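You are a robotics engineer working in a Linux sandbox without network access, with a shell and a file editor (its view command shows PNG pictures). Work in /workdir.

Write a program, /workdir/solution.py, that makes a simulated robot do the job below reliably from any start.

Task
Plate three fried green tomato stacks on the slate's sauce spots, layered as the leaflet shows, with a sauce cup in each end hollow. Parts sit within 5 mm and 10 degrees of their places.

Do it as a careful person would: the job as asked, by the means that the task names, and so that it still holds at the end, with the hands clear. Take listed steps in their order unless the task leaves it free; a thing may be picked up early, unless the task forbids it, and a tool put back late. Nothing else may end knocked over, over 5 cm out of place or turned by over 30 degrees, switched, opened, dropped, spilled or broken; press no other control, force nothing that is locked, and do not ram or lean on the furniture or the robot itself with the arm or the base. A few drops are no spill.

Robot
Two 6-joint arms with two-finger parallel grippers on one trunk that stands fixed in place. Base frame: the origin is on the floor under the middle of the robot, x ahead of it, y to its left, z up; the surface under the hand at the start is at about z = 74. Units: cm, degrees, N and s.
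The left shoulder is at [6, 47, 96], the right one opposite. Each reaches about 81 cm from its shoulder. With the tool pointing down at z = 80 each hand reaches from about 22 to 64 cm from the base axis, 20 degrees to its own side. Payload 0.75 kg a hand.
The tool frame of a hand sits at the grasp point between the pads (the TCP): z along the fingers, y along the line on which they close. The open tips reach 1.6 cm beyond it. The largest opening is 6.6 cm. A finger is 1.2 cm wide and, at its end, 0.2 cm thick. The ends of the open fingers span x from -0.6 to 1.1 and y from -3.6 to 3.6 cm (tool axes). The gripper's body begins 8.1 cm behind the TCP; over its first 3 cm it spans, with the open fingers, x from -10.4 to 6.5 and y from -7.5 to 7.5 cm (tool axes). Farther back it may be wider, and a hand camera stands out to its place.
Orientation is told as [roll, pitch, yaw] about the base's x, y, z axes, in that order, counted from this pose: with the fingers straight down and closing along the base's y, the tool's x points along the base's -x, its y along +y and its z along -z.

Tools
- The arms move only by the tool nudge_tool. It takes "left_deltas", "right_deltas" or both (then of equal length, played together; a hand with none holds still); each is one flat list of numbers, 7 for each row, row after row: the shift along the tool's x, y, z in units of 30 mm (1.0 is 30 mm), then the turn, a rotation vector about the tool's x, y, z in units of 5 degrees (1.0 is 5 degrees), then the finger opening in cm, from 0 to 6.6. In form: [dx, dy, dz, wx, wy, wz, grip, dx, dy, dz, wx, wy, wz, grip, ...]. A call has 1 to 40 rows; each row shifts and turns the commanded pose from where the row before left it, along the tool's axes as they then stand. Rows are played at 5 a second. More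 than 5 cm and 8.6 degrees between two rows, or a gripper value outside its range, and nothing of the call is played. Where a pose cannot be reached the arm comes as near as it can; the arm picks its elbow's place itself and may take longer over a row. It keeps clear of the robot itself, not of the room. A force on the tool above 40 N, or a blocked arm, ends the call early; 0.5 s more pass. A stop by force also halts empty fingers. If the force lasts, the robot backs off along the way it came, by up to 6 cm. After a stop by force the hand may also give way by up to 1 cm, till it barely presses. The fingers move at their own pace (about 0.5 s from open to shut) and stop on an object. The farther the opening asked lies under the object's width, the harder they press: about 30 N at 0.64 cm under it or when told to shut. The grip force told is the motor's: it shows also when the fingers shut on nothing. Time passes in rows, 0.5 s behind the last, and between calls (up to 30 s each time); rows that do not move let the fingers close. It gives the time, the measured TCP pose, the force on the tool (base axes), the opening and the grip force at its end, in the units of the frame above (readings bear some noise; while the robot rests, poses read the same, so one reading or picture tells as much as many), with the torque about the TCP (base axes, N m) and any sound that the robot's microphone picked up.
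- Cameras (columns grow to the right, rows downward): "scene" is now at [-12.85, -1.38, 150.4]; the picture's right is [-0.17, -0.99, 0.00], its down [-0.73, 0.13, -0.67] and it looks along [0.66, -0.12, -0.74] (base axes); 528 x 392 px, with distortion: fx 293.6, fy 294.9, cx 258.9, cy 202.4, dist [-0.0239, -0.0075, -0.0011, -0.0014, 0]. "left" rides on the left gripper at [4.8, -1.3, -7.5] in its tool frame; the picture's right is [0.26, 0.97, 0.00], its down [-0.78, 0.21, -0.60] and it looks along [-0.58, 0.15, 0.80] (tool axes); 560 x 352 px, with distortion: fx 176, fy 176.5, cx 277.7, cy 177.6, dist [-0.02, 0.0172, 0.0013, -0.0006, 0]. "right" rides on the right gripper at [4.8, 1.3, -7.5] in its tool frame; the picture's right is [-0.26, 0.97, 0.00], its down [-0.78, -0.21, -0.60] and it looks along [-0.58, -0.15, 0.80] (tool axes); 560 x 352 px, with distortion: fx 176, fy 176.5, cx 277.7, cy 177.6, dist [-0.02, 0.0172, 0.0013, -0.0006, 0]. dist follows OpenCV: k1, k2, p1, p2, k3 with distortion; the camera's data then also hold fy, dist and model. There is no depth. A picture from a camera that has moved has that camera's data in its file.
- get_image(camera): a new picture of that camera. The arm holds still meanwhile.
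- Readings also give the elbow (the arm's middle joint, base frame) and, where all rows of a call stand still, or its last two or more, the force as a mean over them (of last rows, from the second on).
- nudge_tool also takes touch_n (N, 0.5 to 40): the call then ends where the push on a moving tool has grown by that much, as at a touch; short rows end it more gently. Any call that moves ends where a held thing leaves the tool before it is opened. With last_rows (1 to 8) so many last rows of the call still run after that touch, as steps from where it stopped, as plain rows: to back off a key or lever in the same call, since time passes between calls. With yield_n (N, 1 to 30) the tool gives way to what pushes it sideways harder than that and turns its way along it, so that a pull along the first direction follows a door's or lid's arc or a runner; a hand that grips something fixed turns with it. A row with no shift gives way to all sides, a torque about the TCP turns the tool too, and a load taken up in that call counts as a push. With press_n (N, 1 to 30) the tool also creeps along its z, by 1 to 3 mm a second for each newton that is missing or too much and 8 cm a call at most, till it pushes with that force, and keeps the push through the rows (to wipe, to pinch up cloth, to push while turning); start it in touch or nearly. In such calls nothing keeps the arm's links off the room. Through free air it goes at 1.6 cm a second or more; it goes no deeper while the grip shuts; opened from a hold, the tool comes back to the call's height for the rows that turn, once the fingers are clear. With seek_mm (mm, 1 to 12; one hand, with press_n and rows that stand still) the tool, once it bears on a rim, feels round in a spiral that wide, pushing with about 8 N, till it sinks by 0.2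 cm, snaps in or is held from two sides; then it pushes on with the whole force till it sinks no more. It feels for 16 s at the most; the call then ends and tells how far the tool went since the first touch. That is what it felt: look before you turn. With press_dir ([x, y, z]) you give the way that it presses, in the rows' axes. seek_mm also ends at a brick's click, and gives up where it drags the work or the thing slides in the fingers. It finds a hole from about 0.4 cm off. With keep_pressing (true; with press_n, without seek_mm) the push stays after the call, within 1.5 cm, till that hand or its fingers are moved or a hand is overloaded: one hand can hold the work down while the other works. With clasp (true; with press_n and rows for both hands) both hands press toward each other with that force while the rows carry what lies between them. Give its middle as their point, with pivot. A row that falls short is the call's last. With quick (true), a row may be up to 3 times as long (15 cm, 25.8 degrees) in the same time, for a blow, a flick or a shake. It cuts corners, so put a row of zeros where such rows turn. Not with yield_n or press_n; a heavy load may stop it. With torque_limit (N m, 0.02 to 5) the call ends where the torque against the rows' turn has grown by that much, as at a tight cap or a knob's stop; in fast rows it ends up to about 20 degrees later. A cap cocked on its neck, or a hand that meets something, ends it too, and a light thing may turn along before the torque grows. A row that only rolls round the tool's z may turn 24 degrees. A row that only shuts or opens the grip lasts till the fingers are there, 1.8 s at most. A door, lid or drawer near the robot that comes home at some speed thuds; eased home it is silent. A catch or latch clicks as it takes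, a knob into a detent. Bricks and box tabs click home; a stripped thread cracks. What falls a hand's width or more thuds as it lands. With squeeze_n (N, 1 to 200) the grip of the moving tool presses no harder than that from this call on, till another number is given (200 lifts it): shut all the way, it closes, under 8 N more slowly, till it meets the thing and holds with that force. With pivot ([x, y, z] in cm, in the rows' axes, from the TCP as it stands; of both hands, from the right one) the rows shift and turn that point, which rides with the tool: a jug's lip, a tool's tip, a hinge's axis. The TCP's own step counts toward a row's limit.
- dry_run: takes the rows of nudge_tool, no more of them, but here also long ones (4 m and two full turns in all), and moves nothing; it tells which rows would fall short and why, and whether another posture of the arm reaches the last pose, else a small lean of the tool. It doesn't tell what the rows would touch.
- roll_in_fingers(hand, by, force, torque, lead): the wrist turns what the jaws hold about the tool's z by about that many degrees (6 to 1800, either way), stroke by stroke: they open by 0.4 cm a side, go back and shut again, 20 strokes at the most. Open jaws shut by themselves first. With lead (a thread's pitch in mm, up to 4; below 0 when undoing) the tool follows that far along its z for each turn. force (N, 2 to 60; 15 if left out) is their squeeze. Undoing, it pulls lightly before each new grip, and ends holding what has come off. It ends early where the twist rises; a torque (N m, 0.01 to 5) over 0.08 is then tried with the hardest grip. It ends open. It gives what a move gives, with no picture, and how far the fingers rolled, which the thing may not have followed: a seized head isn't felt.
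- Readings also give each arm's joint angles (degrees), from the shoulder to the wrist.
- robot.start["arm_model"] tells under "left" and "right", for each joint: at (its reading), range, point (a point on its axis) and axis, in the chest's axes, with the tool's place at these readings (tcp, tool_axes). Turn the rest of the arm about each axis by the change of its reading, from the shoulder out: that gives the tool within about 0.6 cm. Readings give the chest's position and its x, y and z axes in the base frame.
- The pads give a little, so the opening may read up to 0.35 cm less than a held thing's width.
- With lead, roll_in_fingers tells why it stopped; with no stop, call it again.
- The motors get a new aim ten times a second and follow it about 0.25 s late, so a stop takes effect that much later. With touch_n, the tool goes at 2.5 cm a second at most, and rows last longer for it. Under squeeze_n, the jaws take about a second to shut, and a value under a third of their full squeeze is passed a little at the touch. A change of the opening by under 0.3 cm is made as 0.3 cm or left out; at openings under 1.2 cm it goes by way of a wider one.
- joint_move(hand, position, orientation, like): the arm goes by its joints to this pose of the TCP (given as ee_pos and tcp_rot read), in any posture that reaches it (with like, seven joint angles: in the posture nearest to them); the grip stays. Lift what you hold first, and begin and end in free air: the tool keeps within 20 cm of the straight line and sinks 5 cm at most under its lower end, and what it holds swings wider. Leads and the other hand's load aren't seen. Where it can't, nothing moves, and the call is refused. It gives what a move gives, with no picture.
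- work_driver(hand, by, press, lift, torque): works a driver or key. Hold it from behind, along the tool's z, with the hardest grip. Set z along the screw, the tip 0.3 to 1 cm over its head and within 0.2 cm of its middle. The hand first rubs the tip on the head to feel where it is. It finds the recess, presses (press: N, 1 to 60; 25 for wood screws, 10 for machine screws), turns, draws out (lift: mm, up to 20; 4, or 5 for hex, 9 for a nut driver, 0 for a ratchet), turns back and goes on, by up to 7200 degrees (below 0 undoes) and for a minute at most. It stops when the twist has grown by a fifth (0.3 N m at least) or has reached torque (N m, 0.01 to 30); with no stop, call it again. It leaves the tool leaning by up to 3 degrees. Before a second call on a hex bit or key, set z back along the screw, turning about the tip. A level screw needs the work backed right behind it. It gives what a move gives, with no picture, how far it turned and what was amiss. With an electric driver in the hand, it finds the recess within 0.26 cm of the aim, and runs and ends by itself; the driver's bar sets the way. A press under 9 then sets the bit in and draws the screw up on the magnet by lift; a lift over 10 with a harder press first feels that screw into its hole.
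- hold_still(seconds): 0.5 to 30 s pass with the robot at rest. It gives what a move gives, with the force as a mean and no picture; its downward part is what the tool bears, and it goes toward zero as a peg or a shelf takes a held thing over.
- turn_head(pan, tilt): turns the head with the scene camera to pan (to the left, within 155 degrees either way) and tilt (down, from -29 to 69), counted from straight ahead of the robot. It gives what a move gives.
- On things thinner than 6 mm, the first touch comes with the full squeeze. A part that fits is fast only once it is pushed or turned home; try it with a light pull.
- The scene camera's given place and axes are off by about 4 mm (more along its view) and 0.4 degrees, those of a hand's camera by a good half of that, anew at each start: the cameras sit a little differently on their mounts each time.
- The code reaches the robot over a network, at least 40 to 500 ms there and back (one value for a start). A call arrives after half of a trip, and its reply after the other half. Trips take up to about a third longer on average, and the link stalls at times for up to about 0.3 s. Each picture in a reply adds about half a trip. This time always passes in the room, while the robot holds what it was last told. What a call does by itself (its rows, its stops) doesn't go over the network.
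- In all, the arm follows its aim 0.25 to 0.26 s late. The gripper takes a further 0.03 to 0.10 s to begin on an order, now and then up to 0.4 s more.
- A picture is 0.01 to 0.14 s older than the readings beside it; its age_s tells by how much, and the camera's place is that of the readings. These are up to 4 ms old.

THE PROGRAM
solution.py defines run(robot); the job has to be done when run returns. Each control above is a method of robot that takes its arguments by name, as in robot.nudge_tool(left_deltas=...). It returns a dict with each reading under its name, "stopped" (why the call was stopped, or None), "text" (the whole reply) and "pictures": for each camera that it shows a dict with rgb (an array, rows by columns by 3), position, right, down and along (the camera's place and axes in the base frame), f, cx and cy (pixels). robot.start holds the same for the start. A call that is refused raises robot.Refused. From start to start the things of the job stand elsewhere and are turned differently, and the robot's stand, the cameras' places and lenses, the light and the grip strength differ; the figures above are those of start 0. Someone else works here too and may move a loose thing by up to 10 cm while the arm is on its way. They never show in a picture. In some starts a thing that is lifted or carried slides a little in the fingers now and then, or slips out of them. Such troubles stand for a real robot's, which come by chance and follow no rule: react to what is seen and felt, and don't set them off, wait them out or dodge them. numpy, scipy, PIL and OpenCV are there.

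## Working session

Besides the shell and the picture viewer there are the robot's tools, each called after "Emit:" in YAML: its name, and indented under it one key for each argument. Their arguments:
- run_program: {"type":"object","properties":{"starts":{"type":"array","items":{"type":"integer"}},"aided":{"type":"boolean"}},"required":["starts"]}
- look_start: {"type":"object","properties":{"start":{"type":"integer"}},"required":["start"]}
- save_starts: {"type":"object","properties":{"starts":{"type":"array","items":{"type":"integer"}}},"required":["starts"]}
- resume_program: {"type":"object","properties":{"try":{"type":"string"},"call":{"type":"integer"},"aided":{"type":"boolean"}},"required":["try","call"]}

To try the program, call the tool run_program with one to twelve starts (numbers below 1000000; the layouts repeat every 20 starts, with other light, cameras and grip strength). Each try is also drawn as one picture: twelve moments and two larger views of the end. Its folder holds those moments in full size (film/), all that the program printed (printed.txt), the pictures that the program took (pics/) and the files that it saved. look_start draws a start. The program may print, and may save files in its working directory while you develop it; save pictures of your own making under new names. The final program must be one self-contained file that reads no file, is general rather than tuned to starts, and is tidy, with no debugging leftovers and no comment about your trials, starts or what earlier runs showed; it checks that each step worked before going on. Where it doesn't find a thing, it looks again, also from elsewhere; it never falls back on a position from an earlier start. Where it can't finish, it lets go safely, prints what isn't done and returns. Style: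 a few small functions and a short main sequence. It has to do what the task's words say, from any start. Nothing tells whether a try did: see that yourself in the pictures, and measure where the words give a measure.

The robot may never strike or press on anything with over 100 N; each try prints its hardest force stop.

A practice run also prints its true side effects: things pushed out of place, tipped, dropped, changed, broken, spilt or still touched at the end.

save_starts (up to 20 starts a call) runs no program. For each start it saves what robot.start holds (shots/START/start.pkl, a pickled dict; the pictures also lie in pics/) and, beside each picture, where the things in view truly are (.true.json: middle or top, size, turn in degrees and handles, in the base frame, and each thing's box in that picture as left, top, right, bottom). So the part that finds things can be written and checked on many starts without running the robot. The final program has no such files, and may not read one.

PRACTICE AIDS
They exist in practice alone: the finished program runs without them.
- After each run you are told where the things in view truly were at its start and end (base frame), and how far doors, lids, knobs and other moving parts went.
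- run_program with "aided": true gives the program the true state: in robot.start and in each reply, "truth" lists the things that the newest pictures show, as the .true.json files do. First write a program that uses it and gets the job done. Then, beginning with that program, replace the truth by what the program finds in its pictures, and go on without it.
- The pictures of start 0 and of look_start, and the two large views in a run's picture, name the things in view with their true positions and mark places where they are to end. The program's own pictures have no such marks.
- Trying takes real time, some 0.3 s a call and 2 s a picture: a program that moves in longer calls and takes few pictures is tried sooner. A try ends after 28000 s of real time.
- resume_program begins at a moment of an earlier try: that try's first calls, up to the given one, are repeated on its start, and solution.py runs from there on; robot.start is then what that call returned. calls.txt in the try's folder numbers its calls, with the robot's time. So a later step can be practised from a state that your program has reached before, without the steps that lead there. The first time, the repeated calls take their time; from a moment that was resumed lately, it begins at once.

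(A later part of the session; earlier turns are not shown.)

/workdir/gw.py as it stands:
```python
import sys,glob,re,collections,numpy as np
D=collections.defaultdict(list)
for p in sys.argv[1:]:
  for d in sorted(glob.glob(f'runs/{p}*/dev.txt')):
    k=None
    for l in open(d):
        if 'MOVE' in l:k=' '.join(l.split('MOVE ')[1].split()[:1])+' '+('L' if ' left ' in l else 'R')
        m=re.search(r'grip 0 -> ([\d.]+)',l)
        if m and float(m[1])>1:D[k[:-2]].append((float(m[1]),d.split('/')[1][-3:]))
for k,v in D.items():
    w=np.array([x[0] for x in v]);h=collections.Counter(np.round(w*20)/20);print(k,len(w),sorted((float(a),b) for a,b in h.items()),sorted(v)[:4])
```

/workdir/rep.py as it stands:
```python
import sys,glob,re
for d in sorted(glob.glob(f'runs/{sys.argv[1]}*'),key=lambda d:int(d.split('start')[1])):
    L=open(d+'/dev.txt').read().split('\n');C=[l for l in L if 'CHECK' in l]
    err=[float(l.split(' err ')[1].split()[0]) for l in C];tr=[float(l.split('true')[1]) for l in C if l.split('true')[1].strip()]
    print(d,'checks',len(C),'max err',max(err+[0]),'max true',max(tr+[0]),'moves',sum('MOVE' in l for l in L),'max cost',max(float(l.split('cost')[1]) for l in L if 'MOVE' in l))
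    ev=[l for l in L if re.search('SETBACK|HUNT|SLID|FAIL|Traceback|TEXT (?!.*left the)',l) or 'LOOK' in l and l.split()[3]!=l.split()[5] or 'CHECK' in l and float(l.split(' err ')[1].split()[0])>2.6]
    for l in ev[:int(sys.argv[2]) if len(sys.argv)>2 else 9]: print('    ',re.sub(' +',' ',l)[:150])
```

```bash
cd /workdir; python3 rep.py 041 10 | grep -v SLID; python3 gw.py 041 | grep "red\|pickle"; grep -h "CHECK red" runs/041_*/dev.txt | sed 's/.* w \([0-9.]*\).*/\1/' | sort -n | tr '\n' ' '
```

```text
runs/041_start120 checks 17 max err 2.3 max true 0 moves 19 max cost 7.9
     [205 358] SETBACK the right arm was stopped: stopped in row 6 (right hand): the held thing left the tool; the commanded pose is now the measured one
     [216 383] SETBACK the red tomato is not where it was expected
     [216 383] part FAIL red tomato [ 49.6 -19.2 74.65] sup [0.16 0.17 0.14 0.09 0.22 0.18 0.15 0.11 0.17 0.17 0.19 0.09] 
     [218 389] HUNT red tomato [ 49.6 -19.2 74. ] ->
     [222 398] HUNT red tomato [ 31.24 -33.96 74.37] -> (array([ 31.36, -33.99, 74.37]), 0)
runs/041_start121 checks 17 max err 2.3 max true 0 moves 22 max cost 6.3
     [234 400] SETBACK the red tomato is not where it was expected
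     [234 400] part FAIL red tomato [ 31.64 -23.57 74.37] sup [0.3 0.18 0.27 0.2 0.11] 
runs/041_start122 checks 17 max err 1.7 max true 0 moves 22 max cost 8.6
red 29 [(4.7, 2), (4.75, 2), (4.8, 1), (4.85, 7), (4.9, 1), (4.95, 2), (5.05, 1), (5.1, 8), (5.15, 5)] [(4.68, '125'), (4.69, '128'), (4.76, '124'), (4.76, '124')]
pickle 30 [(2.5, 1), (2.65, 1), (2.7, 1), (2.85, 3), (2.9, 3), (2.95, 13), (3.0, 4), (3.05, 3), (3.1, 1)] [(2.52, '124'), (2.65, '121'), (2.71, '121'), (2.83, '121')]
4.5 4.53 4.6 4.67 4.67 4.7 4.71 4.72 4.73 4.76 4.81 4.81 4.83 4.86 4.9 4.92 5.04 5.1 5.1 5.12 5.12 5.15 Traceback (most recent call last):
  File "/workdir/rep.py", line 5, in <module>
    print(d,'checks',len(C),'max err',max(err+[0]),'max true',max(tr+[0]),'moves',sum('MOVE' in l for l in L),'max cost',max(float(l.split('cost')[1]) for l in L if 'MOVE' in l))
                                                                                                                         ~~~^^^^^^^^^^^^^^^^^^^^^^^^^^^^^^^^^^^^^^^^^^^^^^^^^^^^^
ValueError: max() iterable argument is empty
```

```bash
cd /workdir; cat runs/041_start123/dev.txt | head -80; wc -l src/*.py; cat rep.py
```

```text
[4 5] LOOK 17 of 17 slate [43.02  9.82 74.  ]
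[6 10]    slate d_mm [ 8.1 -1.5  0.4 -0.5  0.9  0. ] errors [ 0.6  0.3 -0.6 -0.9  0.7  0.9  0.7 -0.3  0. ] sup 0.99
[10 21] SETBACK the slate is not where it was
[10 21]    slate d_mm [0. 0. 0. 0. 0. 0.] errors [0. 0. 0. 0. 0. 0. 0. 0. 0.] sup 0.43
[14 30] LOOK 17 of 17 slate [43.02  9.82 74.  ]
[16 36] SETBACK the slate is not where it was
[16 36]    slate d_mm [0. 0. 0. 0. 0. 0.] errors [0. 0. 0. 0. 0. 0. 0. 0. 0.] sup 0.41
[20 44] LOOK 17 of 17 slate [43.02  9.82 74.  ]
[22 50] SETBACK the slate is not where it was
[22 50]    slate d_mm [0. 0. 0. 0. 0. 0.] errors [0. 0. 0. 0. 0. 0. 0. 0. 0.] sup 0.42
[26 59] LOOK 17 of 17 slate [43.02  9.82 74.  ]
[28 65] SETBACK the slate is not where it was
[28 65]    slate d_mm [0. 0. 0. 0. 0. 0.] errors [0. 0. 0. 0. 0. 0. 0. 0. 0.] sup 0.43
[32 73] LOOK 17 of 17 slate [43.02  9.82 74.  ]
[34 79] SETBACK the slate is not where it was
[34 79]    slate d_mm [0. 0. 0. 0. 0. 0.] errors [0. 0. 0. 0. 0. 0. 0. 0. 0.] sup 0.43
[38 88] LOOK 17 of 17 slate [43.02  9.82 74.  ]
[40 94] SETBACK the slate is not where it was
[40 94]    slate d_mm [0. 0. 0. 0. 0. 0.] errors [0. 0. 0. 0. 0. 0. 0. 0. 0.] sup 0.42
[44 102] LOOK 17 of 17 slate [43.02  9.82 74.  ]
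[46 108] SETBACK the slate is not where it was
[46 108]    slate d_mm [0. 0. 0. 0. 0. 0.] errors [0. 0. 0. 0. 0. 0. 0. 0. 0.] sup 0.43
[50 116] LOOK 17 of 17 slate [43.02  9.82 74.  ]
[52 122] SETBACK the slate is not where it was
[52 122]    slate d_mm [0. 0. 0. 0. 0. 0.] errors [0. 0. 0. 0. 0. 0. 0. 0. 0.] sup 0.43
[56 131] LOOK 17 of 17 slate [43.02  9.82 74.  ]
[58 137] SETBACK the slate is not where it was
[58 137]    slate d_mm [0. 0. 0. 0. 0. 0.] errors [0. 0. 0. 0. 0. 0. 0. 0. 0.] sup 0.44
[62 146] LOOK 17 of 17 slate [43.02  9.82 74.  ]
[64 152] SETBACK the slate is not where it was
[64 152]    slate d_mm [0. 0. 0. 0. 0. 0.] errors [0. 0. 0. 0. 0. 0. 0. 0. 0.] sup 0.39
[68 160] LOOK 17 of 17 slate [43.02  9.82 74.  ]
[70 166] SETBACK the slate is not where it was
[70 166]    slate d_mm [0. 0. 0. 0. 0. 0.] errors [0. 0. 0. 0. 0. 0. 0. 0. 0.] sup 0.42
[74 175] LOOK 17 of 17 slate [43.02  9.82 74.  ]
[76 181] SETBACK the slate is not where it was
[76 181]    slate d_mm [0. 0. 0. 0. 0. 0.] errors [0. 0. 0. 0. 0. 0. 0. 0. 0.] sup 0.43
  146 src/a_base.py
  199 src/b_view.py
  232 src/c_table.py
  178 src/d_arm.py
  126 src/e_plan.py
  334 src/f_work.py
  111 src/z_dev.py
 1326 total
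import sys,glob,re
for d in sorted(glob.glob(f'runs/{sys.argv[1]}*'),key=lambda d:int(d.split('start')[1])):
    L=open(d+'/dev.txt').read().split('\n');C=[l for l in L if 'CHECK' in l]
    err=[float(l.split(' err ')[1].split()[0]) for l in C];tr=[float(l.split('true')[1]) for l in C if l.split('true')[1].strip()]
    print(d,'checks',len(C),'max err',max(err+[0]),'max true',max(tr+[0]),'moves',sum('MOVE' in l for l in L),'max cost',max(float(l.split('cost')[1]) for l in L if 'MOVE' in l))
    ev=[l for l in L if re.search('SETBACK|HUNT|SLID|FAIL|Traceback|TEXT (?!.*left the)',l) or 'LOOK' in l and l.split()[3]!=l.split()[5] or 'CHECK' in l and float(l.split(' err ')[1].split()[0])>2.6]
    for l in ev[:int(sys.argv[2]) if len(sys.argv)>2 else 9]: print('    ',re.sub(' +',' ',l)[:150])
```

```bash
cd /workdir; cat src/a_base.py src/b_view.py
```

```text
"""Plate three fried green tomato stacks and two sauce cups on the slate.

The head camera maps the table; the hand cameras guide each grip and each placing by fitting the
known outlines of the parts and of the slate. Lengths are in cm, in the robot's base frame.
"""
from collections import namedtuple
from copy import copy
from itertools import product
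from operator import itemgetter

import cv2
import numpy as np
from scipy import ndimage
from scipy.optimize import linear_sum_assignment
from scipy.spatial import cKDTree
from scipy.spatial.transform import Rotation

ORIGIN, UP = np.zeros(3), np.array([0.0, 0.0, 1.0])
TABLE = 74.0
SHOULDERS = {"left": np.array([6, 47.0, 96]), "right": np.array([6, -47.0, 96])}

# ---------------------------------------------------------------- the things of the job

# foot: radius at the base. core: radius of a ring that shows on the top. tips: how far over the base
# the fingertips grip. squeeze: N; the touch passes it, so it is least for what dents most easily.
Kind = namedtuple("Kind", "name radius height foot core tips squeeze colour")
FRIED = Kind("fried tomato", 2.77, 1.36, 2.71, 0, 0.3, 2, "fried")
MOZZARELLA = Kind("mozzarella", 2.46, 1.1, 2.45, 0, 0.25, 2, "white")
HAM = Kind("ham", 2.56, 1.1, 2.48, 0, 0.25, 2, "ham")
TOMATO = Kind("red tomato", 2.67, 1.1, 2.59, 0, 0.25, 1, "red")
PIMENTO = Kind("pimento cheese", 2.46, 1.08, 2.35, 0, 0.25, 2, "orange")
PICKLE = Kind("pickle", 1.55, 1.0, 1.49, 1.21, 0.22, 1, "pickle")
CHERRY = Kind("cherry tomato half", 1.45, 1.74, 1.45, 0, 0.2, 2, "yellow")
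PINK_CUP = Kind("pink sauce cup", 2.82, 3.3, 2.42, 2.53, 1.4, 5, "pink")
WHITE_CUP = Kind("white sauce cup", 2.82, 3.3, 2.42, 2.53, 1.4, 5, "white")
CUPS = (PINK_CUP, WHITE_CUP)
SAUCE_DEPTH = 0.3

# The leaflet's steps. Places are counted along the slate from its herb end: 0 and 4 are the
# hollows, 1 to 3 the sauce spots.
RECIPE = [
    {1: FRIED, 2: FRIED, 3: FRIED},
    {1: MOZZARELLA, 2: HAM, 3: MOZZARELLA},
    {1: TOMATO, 2: PIMENTO, 3: TOMATO},
    {1: FRIED, 2: FRIED, 3: FRIED},
    {1: PICKLE, 2: CHERRY, 3: PICKLE},
    {0: PINK_CUP, 4: WHITE_CUP},
]

# The slate, in its own frame: x along it, away from the herbs, z up from the table.
SLATE_HALF = np.array([22.0, 6.8])
SLATE_TOP = 1.5
PLACES = np.array([[-17.8, 0, 1.15], [-9.5, 0, 1.56], [0, 0, 1.56], [9.5, 0, 1.56], [17.8, 0, 1.15]])
HOLLOW_RADIUS = 2.6
HERBS = np.array([-16.5, -5.0, SLATE_TOP])
TRAY_FLOOR, TRAY_RIM = 0.37, 1.5

# Colours as logarithms of red/green, blue/green and green, each less that of the table's wood.
TINTS = {
    "wood": (0, 0, 0), "blue": (-0.58, 0.68, -0.23), "teal": (-0.69, 0.45, 0.26),
    "slate": (-0.29, 0.49, -0.62), "spot": (0.03, 0.1, 0.24), "herb": (-0.77, -0.11, -0.04),
    "fried": (0.03, -0.27, 0.01), "white": (-0.29, 0.42, 0.52), "ham": (0.13, 0.44, 0.08),
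    "red": (0.8, 0.16, -0.7), "orange": (0.24, -0.25, 0.04), "pickle": (-0.36, -0.21, 0.25),
    "yellow": (-0.08, -0.55, 0.28), "pink": (0.09, 0.23, 0.17),
}
SHADE = 0.78  # A part under a hand gets this share of the light that the table round it gets.
GLOSSY = ("red", "orange", "pickle", "yellow")


class Setback(Exception):
    """A step did not work out; the job goes on from a fresh look at the table."""


# ---------------------------------------------------------------- geometry

class Pose(namedtuple("Pose", "p R")):
    """A position and a rotation matrix."""

    def __matmul__(self, other):
        return Pose(self.apply(other.p), self.R @ other.R)

    def apply(self, points):
        return points @ self.R.T + self.p

    def inverse(self):
        return Pose(-self.p @ self.R, self.R.T)

    def shifted(self, by):
        return Pose(self.p + by, self.R)


def norm(v):
    return np.linalg.norm(v, axis=-1)


def unit(v):
    return v / (norm(v)[..., None] + 1e-12)


def turn(vector):
    return Rotation.from_rotvec(vector).as_matrix()


def turn_vector(R):
    return Rotation.from_matrix(R).as_rotvec()


def about(axis, degrees):
    return turn(np.eye(3)[axis] * np.radians(degrees))


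def swing(start, end):
    """The least rotation that takes one direction to another."""
    cross = np.cross(start, end)
    return turn(unit(cross) * np.arctan2(norm(cross), start @ end))


def upright(base, yaw=0):
    return Pose(np.array(base, float), about(2, yaw))


def turned(pose, pivot, vector):
    """A pose turned about a point, both given in its own frame."""
    return pose @ Pose(pivot, turn(vector)) @ upright(-pivot)


def tilt_of(pose):
    return np.degrees(np.arccos(min(pose.R[2, 2], 1)))


def mismatch(goal, pose, point):
    """The shift of a point and the turn that take a pose to the goal."""
    return np.r_[goal.apply(point) - pose.apply(point), turn_vector(goal.R @ pose.R.T)]


def circle(count):
    angle = np.linspace(0, 2 * np.pi, count, endpoint=False)
    return np.c_[np.cos(angle), np.sin(angle), np.zeros(count)]


def lattice(spans, step):
    """All points of a grid that reaches so far to either side along each axis."""
    ticks = [np.arange(-round(span / step), round(span / step) + 1) * step for span in spans]
    return np.stack(np.meshgrid(*ticks), -1).reshape(-1, len(spans))


# ---------------------------------------------------------------- outlines in pictures

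def sample(image, pixels):
    flat = pixels.reshape(-1, 2).astype(np.float32)
    padded = np.resize(flat, (len(flat) // 1024 + 1, 1024, 2))
    values = cv2.remap(image, padded, None, cv2.INTER_LINEAR, borderMode=cv2.BORDER_REPLICATE)
    return values.reshape(-1, *image.shape[2:])[:len(flat)].reshape(pixels.shape[:-1] + image.shape[2:])


def camera_pose(picture):
    axes = np.array([picture["right"], picture["down"], picture["along"]], float).T
    return Pose(np.array(picture["position"], float), Rotation.from_matrix(axes).as_matrix())


class View:
    """A picture, the pose of its camera, and a mask of the pixels that may be used."""

    def __init__(self, picture, camera):
        self.picture, self.camera, self.wood = picture, camera, None
        self.rgb = np.asarray(picture["rgb"], np.float32)
        self.lab = cv2.cvtColor(self.rgb / 255, cv2.COLOR_RGB2Lab)
        self.clear = np.pad(np.ones(np.array(self.rgb.shape[:2]) - 8, np.float32), 4)
        self.slopes = {}

    def within(self, frame):
        """The same view, for points that are given in another frame."""
        view = copy(self)
        view.camera = frame.inverse() @ self.camera
        return view

    def project(self, points):
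        lens, local = self.picture, self.camera.inverse().apply(points)
        x, y = np.moveaxis(local[..., :2] / np.maximum(local[..., 2:], 0.1), -1, 0)
        k1, k2, p1, p2, k3 = lens["dist"]
        r = np.minimum(x * x + y * y, 4)
        radial = 1 + r * (k1 + r * (k2 + r * k3))
        return np.stack([lens["cx"] + lens["f"] * (x * radial + 2 * p1 * x * y + p2 * (r + 2 * x * x)),
                         lens["cy"] + lens["fy"] * (y * radial + p1 * (r + 2 * y * y) + 2 * p2 * x * y)], -1)

    def cover(self, points):
        """Take the convex body with these corners out of the usable pixels."""
        hull = cv2.convexHull(np.int32(np.clip(self.project(points), -3000, 3000).round()))
        cv2.fillConvexPoly(self.clear, hull, 0)
        cv2.polylines(self.clear, [hull], True, 0, 7)

    def normals(self, points, tangents):
        pixels = self.project(points)
        along = unit(self.project(points + 0.01 * tangents) - pixels)
        return pixels, along[:, ::-1] * [1, -1]

    def slope(self, pixels, normals, blur):
        """The change of colour per pixel along the normals."""
        if blur not in self.slopes:
            soft = cv2.GaussianBlur(self.lab, (0, 0), blur)
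            self.slopes[blur] = [cv2.Sobel(soft, cv2.CV_32F, x, 1 - x, ksize=1) / 2 for x in (1, 0)]
        across, down = self.slopes[blur]
        return sample(across, pixels) * normals[..., :1] + sample(down, pixels) * normals[..., 1:]

    def contrast(self, points, tangents, shifts, blur):
        """For each shift, how well the shifted outline lies on edges of the picture (0 to 1)."""
        normals = self.normals(points, tangents)[1]
        pixels = self.project(points + shifts[:, None])
        edge, clear = norm(self.slope(pixels, normals, blur)) * blur, sample(self.clear, pixels)
        least = 0.8 * clear.sum(1).max() + 1
        return (edge / (edge + 3) * clear).sum(1) / np.maximum(clear.sum(1), least)

    def edges(self, points, tangents, reach):
        """For each point: pixels to the edge beside it, its strength, pixels per cm of a shift."""
        pixels, normals = self.normals(points, tangents)
        steps = np.arange(-reach - 0.5, reach + 0.6, 0.5)
        rays, side = pixels[:, None] + normals[:, None] * steps[:, None], normals[:, None, ::-1] * [1, -1]
        edge = norm(sum(self.slope(rays + k * side, normals[:, None], 0.8) for k in range(-2, 3)) / 5)
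        peaks = edge[:, 1:-1] * (edge[:, 1:-1] >= edge[:, 2:]) * (edge[:, 1:-1] > edge[:, :-2])
        best = (peaks * np.exp(-0.5 * (steps[1:-1] / reach) ** 2)).argmax(1) + 1
        before, top, after = (edge[np.arange(len(best)), best + k] for k in (-1, 0, 1))
        found = peaks.max(1) > 0
        miss = steps[best] + found * 0.25 * (before - after) / np.minimum(before - 2 * top + after, -1e-6)
        usable = found * (sample(self.clear, pixels + normals * miss[:, None]) > 0.99)
        gain = [((self.project(points + 1e-3 * e) - pixels) * normals).sum(1) / 1e-3 for e in np.eye(3)]
        return miss, usable * np.clip((top - 0.7) / 4, 0, 1), np.stack(gain, 1)


def search(view, shape, pose, shifts, blur, count=1):
    """The few best of these shifts of a shape along its own axes, each with its score."""
    view, best = view.within(pose), []
    points, tangents, weights = shape(view.camera.p)
    scores = view.contrast(points[weights > 0.5], tangents[weights > 0.5], shifts, blur)
    while len(best) < count and scores.max() >= 0:
        best.append((scores.max(), shifts[scores.argmax()]))
        scores[norm(shifts - best[-1][1]) < 0.4] = -1
    return best


def fit(view, shape, guess, pivot, spread, reaches, start=(0, 0, 0, 0, 0, 0)):
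    """Shift and turn a shape about a pivot till its outline lies on the picture's edges.

    spread tells how far the guess may be off along its own axes: three shifts, three turns in degrees.
    Returns the pose and the share of the visible outline that the picture bears out.
    """
    view, change = view.within(guess), np.array(start, float)
    stiffness = 1 / np.r_[spread[:3], np.radians(spread[3:])] ** 2
    for reach in reaches:
        pose = turned(upright(change[:3]), pivot, change[3:])
        points, tangents, weights = shape(pose.inverse().apply(view.camera.p))
        points = pose.apply(points)
        miss, strength, gain = view.edges(points, tangents @ pose.R.T, reach)
        trust = 0.4 * weights * strength / (1 + (miss / (0.35 * reach)) ** 2)
        J = np.c_[gain, np.cross(points - pivot - change[:3], gain)]
        change += np.linalg.solve(J.T * trust @ J + np.diag(stiffness), J.T @ (trust * miss) - stiffness * change)
    visible = weights * sample(view.clear, view.project(points))
    support = visible @ (np.minimum(3 * strength, 1) * (abs(miss) < 1.2)) / max(visible.sum(), 15)
    return turned(guess @ upright(change[:3]), pivot, change[3:]), support


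def part_shape(kind, squash=1.0):
    """A round part's outline as seen from an eye: points, tangents and weights in its own frame.

    Fingers squash a soft part along its y.
    """
    out, stretch = circle(48), np.array([1, squash, 1])
    tangents = unit(np.cross(UP, out) * stretch)

    def outline(eye):
        rounding = kind.radius if kind is CHERRY else 0
        rim = out * (kind.radius - rounding) + UP * (kind.height - rounding)
        sight, foot = eye / stretch - rim, out * kind.foot + 0.05 * UP
        facing = (sight * out).sum(1) / sight[:, 2]
        if rounding:
            dome = rim + rounding * unit(out - UP * facing[:, None])
            return np.where(facing[:, None] > 0, foot, dome) * stretch, tangents, np.ones(len(out))
        low = (facing > 0.15 + (kind.radius - kind.foot) / kind.height) & (kind not in CUPS)
        inner, core = (np.arange(len(out)) % 2 == 0) & (kind.core > 0), out * kind.core + UP * kind.height
        rings = [(rim, slice(None)), (foot, low), (core, inner),
                 (core - SAUCE_DEPTH * UP, inner & (facing < 0) & (kind in CUPS))]
        points = np.vstack([ring[seen] for ring, seen in rings])
        return points * stretch, np.vstack([tangents[seen] for _, seen in rings]), np.ones(len(points))
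    return outline


def part_corners(kind):
    ring = circle(24) * (kind.radius + 0.1)
    return np.vstack([ring, ring + UP * kind.height])


def slate_shape(tops):
    """The slate's sides, hollows and sauce spots, less what piles of these heights hide."""
    out, angle = circle(60), np.linspace(0, 2 * np.pi, 60, endpoint=False)
    spot = out * (3.71 + 0.143 * np.cos(4 * angle) - 0.072 * np.cos(10 * angle))[:, None]
    spot_tangents, hollow = unit(np.roll(spot, -1, 0) - np.roll(spot, 1, 0)), HOLLOW_RADIUS * circle(30)

    def outline(eye):
        lines = [(spot + PLACES[k], spot_tangents, 1) for k in (1, 2, 3)]
        lines += [(hollow + [PLACES[k, 0], 0, SLATE_TOP], np.cross(UP, unit(hollow)), 0.3) for k in (0, 4)]
        for axis, sign in product((0, 1), (1, -1)):
            along, across = np.eye(3)[axis], np.eye(3)[1 - axis] * sign
            steps = np.arange(0.6 - SLATE_HALF[axis], SLATE_HALF[axis] - 0.5, 0.8)[:, None]
            side, tangents = steps * along + across * SLATE_HALF[1 - axis], np.tile(along, (len(steps), 1))
            faces_eye = eye @ across > SLATE_HALF[1 - axis] + 2
            lines += [(side + UP * SLATE_TOP, tangents, 0.2 if faces_eye else 1), (side, tangents, 1.0 * faces_eye)]
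        points, tangents = (np.vstack([line[k] for line in lines]) for k in (0, 1))
        weights = np.concatenate([np.full(len(line[0]), float(line[2])) for line in lines])
        sight = (eye - points)[:, :2] / (eye - points)[:, 2:]
        for place, top in zip(PLACES, tops):
            if top > place[2]:
                gap = (place - points)[:, :2]
                rise = np.clip((gap * sight).sum(1) / (sight * sight).sum(1), 0, top + 0.2 - points[:, 2])
                weights[norm(gap - rise[:, None] * sight) < 3.15] = 0
        weights[norm((points - HERBS) / [5.5, 2.2, 9]) < 1] *= 0.3
        return points, tangents, weights
    return outline


# Edges of the finger at +y as (x, distance outward from the opening, z) in the tool frame,
# each with the number of points taken on it.
FINGER_EDGES = [((0.90, 0.41, 1.22), (1.64, 1.91, -2.36), 14), ((0.67, 0.01, 1.63), (0.22, 0.0, 1.60), 4),
                ((-0.41, 0.07, 0.85), (-2.19, 0.56, -4.14), 16), ((1.50, 0.78, -5.55), (0.42, 0.76, -5.57), 6)]
FINGER_CORNERS = np.array([[-0.05, 0, 1.6], [0.9, 0, 1.6], [0.8, 0.2, 1.7], [1.75, 2.15, -2.9], [2.6, 0.6, -5.2],
                           [2.6, 2.6, -5.2], [-2.6, 0.6, -5.3], [-2.6, 2.6, -5.3], [2.0, 0.7, -5.8]])


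def both_fingers(points, opening):
    return [(points + [0, opening / 2, 0]) * [1, side, 1] for side in (1, -1)]


def finger_shape(opening):
    line = np.vstack([np.linspace(*edge) for edge in FINGER_EDGES])
    way = np.vstack([np.tile(np.subtract(end, start), (count, 1)) for start, end, count in FINGER_EDGES])
    points, tangents = np.vstack(both_fingers(line, opening)), unit(np.vstack(both_fingers(way, 0)))
    return lambda eye: (points, tangents, np.ones(len(points)))


def fit_mount(picture, mount, opening):
    """The hand camera's true pose in the tool frame, from where it sees the fingers."""
    view, shape, tool = View(picture, mount), finger_shape(opening), upright(ORIGIN)
    shift = search(view, shape, tool, lattice((0.8, 0.8, 0.8), 0.08), 1.5)[0][1]
    tool, support = fit(view, shape, tool, mount.p, (0.3, 0.3, 0.3, 0.2, 0.2, 0.2), (4, 3, 2, 2), np.r_[shift, 0, 0, 0])
    return tool.inverse() @ mount, support
```

```bash
cd /workdir; cat src/f_work.py
```

```text
# ---------------------------------------------------------------- sighting with the hand cameras

def sight_slate(arm, table, view, tops, span=1.5, yaws=(0,)):
    """Correct the hand's pose by where its camera sees the slate, with piles of these heights."""
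    whole, pivot = slate_shape(tops), table.slate.inverse().apply(arm.pose.p)

    def shape(eye):
        points, tangents, weights = whole(eye)
        return points, tangents, weights * (norm(points - eye) < 32)

    starts = [(score, [*shift, *yaw * UP]) for yaw in np.radians(yaws) for score, shift in
              search(view, shape, turned(table.slate, pivot, yaw * UP), lattice((span, span, 0), 0.25), 2.0)]
    seen, support = fit(view, shape, table.slate, pivot, (1, 1, 0.6, 2, 2, 4), (10, 8, 6, 4, 3, 2, 2), max(starts)[1])
    if support < 0.75:
        raise Setback("the slate is not where it was")
    arm.correct(table.slate @ seen.inverse() @ arm.pose)
    view.camera = arm.pose @ arm.mount


def colour_match(view, kind, pose, shifts):
    """For each shift of a part, how well its top shows the right colour; some of it may be under a sheen."""
    face = kind.radius * np.vstack([0.35 * circle(8), 0.65 * circle(8)]) + 0.95 * kind.height * UP
    pixels = view.within(pose).project(face + shifts[:, None])
    return np.sort(colour_shares(sample(view.rgb, pixels), view.wood, 0.8)[kind.colour])[:, 6:].mean(1)


def unrest(kind, pose, ground):
    """How far a part would sink into the least height of the ground, or float over its greatest."""
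    foot = pose.apply(kind.foot * circle(12))
    foot = foot[np.argsort(foot[:, 2])]
    least, greatest = (heights[cell_of(foot)] - foot[:, 2] for heights in ground)
    return max(least.max() - 0.3, 0) + max(-greatest[:6].max() - 0.6, -greatest[6:].max() - 0.6, 0)


def sight_part(view, kind, guess, spread, squash=1.0, ground=None):
    """A part's pose as a hand camera sees it, within three distances and two tilts of a guess.

    With maps of the ground, only poses that rest on it count.
    """
    shape, top, step = part_shape(kind, squash), kind.height * UP, 0.15 if spread[0] < 4 else 0.3
    across, least_match = lattice((*spread[:2], 0), step), 0.6 * (spread[0] > 1)
    across = across[colour_match(view, kind, guess, across) >= least_match / 3]
    rays = top + across - view.within(guess).camera.p
    shifts = (across + lattice(spread[2:3], step)[:, None] * rays / abs(rays[:, 2:])).reshape(-1, 3)
    if ground:
        bases = guess.apply(shifts)
        least, greatest = (heights[cell_of(bases)] - bases[:, 2] for heights in ground)
        shifts = shifts[(least < 0.6) & (greatest > -2)]
    starts, options = [], []
    for tilt in np.radians(lattice((*spread[3:], 0), 15)) if len(shifts) else ():
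        found = search(view, shape, turned(guess, top, tilt), shifts @ turn(tilt), 10 * step, 4)
        starts += [(score - 0.1 * norm(tilt), [*turn(tilt) @ shift, *tilt]) for score, shift in found]
    for start in [start for _, start in sorted(starts)[::-1][:12]] + [np.zeros(6)] * (not ground):
        pose, support = fit(view, shape, guess, top, (*spread, 0.01), (4, 3, 2, 2, 2), start)
        support -= 0.1 + 0.3 * unrest(kind, pose, ground) if ground else 0
        if support > 0.55 and colour_match(view, kind, pose, ORIGIN[None])[0] >= least_match:
            surprise = 0.08 * norm(guess.inverse().apply(pose.p) / spread[:3]) + 0.003 * tilt_of(pose)
            options.append((support - surprise, pose))
    if not options:
        raise Setback(f"the {kind.name} is not where it was expected")
    return max(options, key=itemgetter(0))[1]


def sight_lying(view, kind, guess, span, depth):
    """The pose of a part that lies free; one that looks nearly level is level."""
    slack = 20 if kind in CUPS or tilt_of(guess) > 1 else 1.5
    return levelled(kind, sight_part(view, kind, guess, (span, span, depth, slack, slack)))


def levelled(kind, pose):
    if 2 * kind.radius * np.radians(tilt_of(pose)) > 0.6:
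        return pose
    return Pose(pose.apply(kind.height * UP) - kind.height * UP, swing(pose.R[:, 2], UP) @ pose.R)


def sight_load(arm, view):
    """Check that the part is still held and mask it. Returns how it now sits in the fingers.

    The outline tells little of the distance from the camera, so that is drawn toward what it was at the grip.
    """
    kind, gripped = arm.load.kind, arm.pose @ arm.load.pose
    if arm.opening < 1.4 * kind.radius:
        raise Setback(f"the {kind.name} is not in the fingers")
    squash = 1 if kind in CUPS else min((arm.opening + 0.08) / (2 * kind.radius), 1)
    seen = sight_part(view, kind, gripped, (0.9, 0.1, 0.6, 1, 3), squash)
    view.cover(seen.apply(part_corners(kind)))
    ray = unit(seen.apply(kind.height * UP) - view.camera.p)
    away = mismatch(seen, gripped, kind.height * UP)[:3] @ ray
    return arm.pose.inverse() @ seen.shifted(-np.clip(0.5 * away, -0.15, 0.15) * ray)


def overlook(arms, table, point):
    """Bring the hand that does it best over a point, to look at it from above."""
    site = Site(table, Part(FRIED, upright(point + 8 * UP)))
    holds = [nominal_hold(FRIED, lean) for lean in LEANS[1:]]
    options = [(*site.best_pose(arm, hold), arm, hold) for arm in arms for hold in holds]
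    _, pose, arm, hold = min(options, key=itemgetter(0))
    if pose is None:
        raise Setback("no hand gets there for a look")
    arm.follow(route(arm, table, pose @ hold.inverse(), 4))
    return arm


def calibrate(arm, table):
    """Find how the hand lies off its readings and how its camera sees colours, over the slate's nearer end."""
    overlook([arm], table, min((table.seat(place) for place in (1, 3)), key=lambda p: norm(p - arm.shoulder)))
    view = arm.look()
    sight_slate(arm, table, view, table.tops(), 3, range(-9, 10, 3))
    wood = table.bare & (from_above(view, view.clear, TABLE) > 0.9) & (norm((GRID - view.camera.p)[..., :2]) < 28)
    arm.wood = SHADE * wood_colour(from_above(view, view.rgb, TABLE)[wood])
    park(arm, table)


def hunt(arms, table, kind, point):
    """Search with a hand camera round a point for a part that may lie on anything, at any tilt.

    Returns a list with the part, which then stands in the map too, or an empty one.
    """
    least = ndimage.minimum_filter(table.heights(table.loose), 5) + 99 * (table.relief > TABLE + 2)
    greatest = ndimage.maximum_filter(table.heights(), 5)
    near = least[(distance_from([point]) < 8) & (least < TABLE + 9)]
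    low, high, tilt = near.min() - 0.5, near.max() + 1.8, 1 if kind is CHERRY else 45
    guess, spread = upright(np.r_[point[:2], (low + high) / 2]), (8, 8, (high - low) / 2, tilt, tilt)
    arm = overlook(arms, table, guess.p + 3 * UP)
    try:
        view = arm.look()
        pose = levelled(kind, sight_part(view, kind, guess, spread, ground=(least, greatest)))
    except Setback:
        table.empty_spots.append(Part(kind, guess))
        return []
    finally:
        park(arm, table)
    ray, sunk = pose.p - view.camera.p, np.clip(least[cell_of(pose.p)] - pose.p[2], 0, 1.5)
    table.loose = [part for part in table.loose if part.kind is not kind or norm((part.pose.p - pose.p)[:2]) > 2.5]
    table.loose.append(Part(kind, pose.shifted(sunk * ray / ray[2])))
    return table.loose[-1:]


# ---------------------------------------------------------------- taking and placing

LET_GO = 0.1  # Height over its seat at which a part is released.


def park(arm, table):
    """Take the empty hand to its own side, out of the head camera's view."""
    rest = upright(arm.shoulder * [5, 1.2, 1]) @ nominal_hold(FRIED, 0).inverse()
    if norm(arm.pose.p - rest.p) > 4 or arm.command is None:
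        if arm.command is not None:
            arm.follow(route(arm, table, rest, 3))
        arm.jump(rest)


def pace_fingers(arm, width):
    """Set the opening so that a closing stroke ends half a stroke under this width, where it holds without a dent."""
    for strokes in 3 * (4.5, 3.5):
        if abs((arm.opening - width) / STROKE % 1 - 0.5) > 0.12:
            arm.set_grip(width + strokes * STROKE)


def pick(arm, table, kind, pose, hold):
    """Close in on a part by sight, grip it gently and lift it."""
    def hand_over(height):
        return pose @ upright(height * UP) @ hold.inverse()

    clear = kind.height - kind.tips
    arm.grip = open_for(kind)
    arm.follow(route(arm, table, hand_over(clear + 4), 3))
    if kind is PICKLE:
        pace_fingers(arm, 2 * kind.radius)
    pose = sight_lying(arm.look(), kind, pose, 2.5, 0.6)
    for _ in range(3):
        arm.go(hand_over(clear + 0.8))
        pose = sight_lying(arm.look(), kind, pose, 0.9, 0.3)
        if norm(hand_over(clear + 0.8).p - arm.pose.p) < 0.9:
            break
    arm.trim(hand_over(clear + 0.5), hold.p, 0.15, 0.3, 0.6)
    arm.go(hand_over(0.1), 0.7)
    arm.trim(hand_over(0), hold.p, 0.2, 0.15, 0.2, 2)
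    held = arm.pose.inverse() @ pose
    if norm(held.p - hold.p) > 0.6 * clear:
        raise Setback(f"the fingers do not get round the {kind.name}")
    arm.load = Part(kind, Pose(held.p * [1, 0, 1], hold.R))
    arm.set_grip(0, squeeze_n=kind.squeeze)
    arm.go(arm.pose.shifted((clear + 1.5) * UP))
    sight_load(arm, arm.look())


def let_go(arm):
    kind, arm.load = arm.load.kind, None
    arm.set_grip(open_for(kind))
    arm.go(arm.pose.shifted((kind.height - kind.tips + 1.5) * UP))


def set_down(arm, table, seat):
    """Lay the held part on a free spot of the table."""
    kind, hold = arm.load
    arm.follow(route(arm, table, seat.shifted(2 * UP) @ hold.inverse(), 1.8))
    goal = seat.shifted(LET_GO * UP) @ hold.inverse()
    arm.go(goal, 0.7)
    arm.trim(goal, hold.p, 0.8, 0.3, 0.1, 2)
    let_go(arm)
    table.relays.append(seat.p)
    table.last_seen[kind] = [part.pose.p for part in table.loose if part.kind is kind] + [seat.p]


def put(arm, table, seat):
    """Carry the held part over its seat on the slate, lower it by sight and let go."""
    arm.follow(route(arm, table, seat.shifted(2.2 * UP) @ arm.load.pose.inverse(), 1.8))
    for slack in np.linspace(0.13, 0.3, 8):
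        view = arm.look()
        hold = sight_load(arm, view)
        sight_slate(arm, table, view, table.tops())
        goal, miss = seat.shifted(LET_GO * UP) @ hold.inverse(), arm.pose.apply(hold.p) - seat.p
        if norm(miss[:2]) < slack and miss[2] < LET_GO + slack:
            return let_go(arm)
        if norm(miss[:2]) > 0.6 or miss[2] > 1.3:
            arm.go(goal.shifted(0.6 * UP))
        else:
            arm.trim(goal.shifted(0.35 * UP), hold.p, 0.7 * slack, 0.25, 0.5)
            arm.trim(goal, hold.p, 0.8 * slack, 0.15, 0.12, 3)
    raise Setback(f"the {arm.load.kind.name} does not get to its place")


def check(arm, table, kind, seat, place):
    """The pose of the part just placed."""
    view = arm.look()
    sight_slate(arm, table, view, table.tops() + kind.height * np.eye(len(PLACES))[place])
    return sight_lying(view, kind, seat, 0.9, 0.15)


def carry_out(move, table):
    """Move a part; on the slate, take it up again till it sits well."""
    arm, kind, pose = move.arm, move.part.kind, move.grip
    table.loose = [part for part in table.loose if part is not move.part]
    for tolerance in (0.27, 0.33, 0.4):
        pick(arm, table, kind, pose, move.hold)
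        table.lost = Part(kind, move.seat)
        if move.place is None:
            return set_down(arm, table, move.seat)
        put(arm, table, move.seat)
        pose = check(arm, table, kind, move.seat, move.place)
        miss = pose.p - move.seat.p
        if norm(miss[:2]) < tolerance and miss[2] < tolerance / 2 and tilt_of(pose) < 1:
            return table.piles[move.place].append(kind)
    raise Setback(f"the {kind.name} does not stay in its place")


def set_aside(arm, table):
    """Free a hand that still holds a part after a setback."""
    seats = [spot.best_pose(arm, arm.load.pose) for spot in free_spots(table, table.lost, [arm])]
    cost, seat = min(seats + [(np.inf, None)], key=itemgetter(0))
    if cost == np.inf:
        raise Setback(f"there is no room to lay the {arm.load.kind.name} down")
    set_down(arm, table, seat)
    table.lost = Part(table.lost.kind, seat)


def withdraw(arm, table):
    """From wherever a step left the hand: up, rid of what it holds, and out of the way."""
    if arm.load:
        table.lost = Part(arm.load.kind, arm.pose @ arm.load.pose)
    above = arm.pose.shifted([max(29 - arm.pose.p[0], 0), 0, 2.5])
    if arm.load or above.p[2] < 92:
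        rise = arm.jump if arm.command is None else arm.go
        rise(above)
    if arm.load:
        arm.set_grip(0)
        if arm.opening > 0.5:
            set_aside(arm, table)
    arm.load, arm.grip = None, WIDEST
    park(arm, table)


def next_place(table):
    """The place to fill next: within the leaflet's current step, the one farthest from the supply."""
    todo = [item for item in next(filter(None, table.steps_left())) if not table.lost or item[1] is table.lost.kind]
    side = 1 if todo[0][1] in (FRIED, *CUPS) else -1
    return min(todo, key=lambda item: side * table.seat(item[0])[1])


def find(arms, table, kind, place):
    """The parts of a kind to choose from: one that went astray first, then those on the map.

    Where a grip has failed, a hand camera has a closer look.
    """
    def failures(part):
        return sum(norm((part.pose.p - grip.p)[:2]) < 2.5 for grip in table.failed_grips)

    mapped = [part for part in table.loose if part.kind is kind]
    mapped = [part for part in mapped if part.pose.p[2] > TABLE + 1] or mapped
    parts = [part for part in hunt(arms, table, kind, table.lost.pose.p) if failures(part) < 3] if table.lost else []
    table.lost = parts[0] if parts else None
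    parts = parts or [part for part in mapped if not failures(part)]
    for spot in [*(part.pose.p for part in mapped), table.seat(place), *table.last_seen.get(kind, [])[::400],
                 *table.slate.apply(PLACES[1:4])]:
        parts = parts or hunt(arms, table, kind, spot)
    if not parts:
        raise Setback(f"no {kind.name} is to be found")
    return parts


def advance(table, arms):
    """Look at the table and take the job one move further."""
    table.look()
    for arm in arms:
        if arm.wood is None:
            calibrate(arm, table)
    place, kind = next_place(table)
    move = plan(table, arms, find(arms, table, kind, place), place)
    try:
        carry_out(move, table)
    except Setback:
        table.failed_grips.append(move.grip)
        raise
    table.lost, table.failed_grips = None, []


def run(robot):
    table, arms = Table(robot), [Arm(robot, "left"), Arm(robot, "right")]
    robot.turn_head(pan=0, tilt=50)
    fruitless = 0
    while fruitless < 15:
        missing = table.missing()
        try:
            for arm in arms:
                withdraw(arm, table)
            if not missing or fruitless >= 12:
                break
            advance(table, arms)
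        except (Setback, robot.Refused, ValueError) as setback:
            print("Setback:", setback)
        fruitless = fruitless + 1 if table.missing() == missing else 0
    undone = [f"{kind.name} at place {place}" for place, kind in table.missing()]
    print("Not done: " + ", ".join(undone) if undone else "Done.")
```

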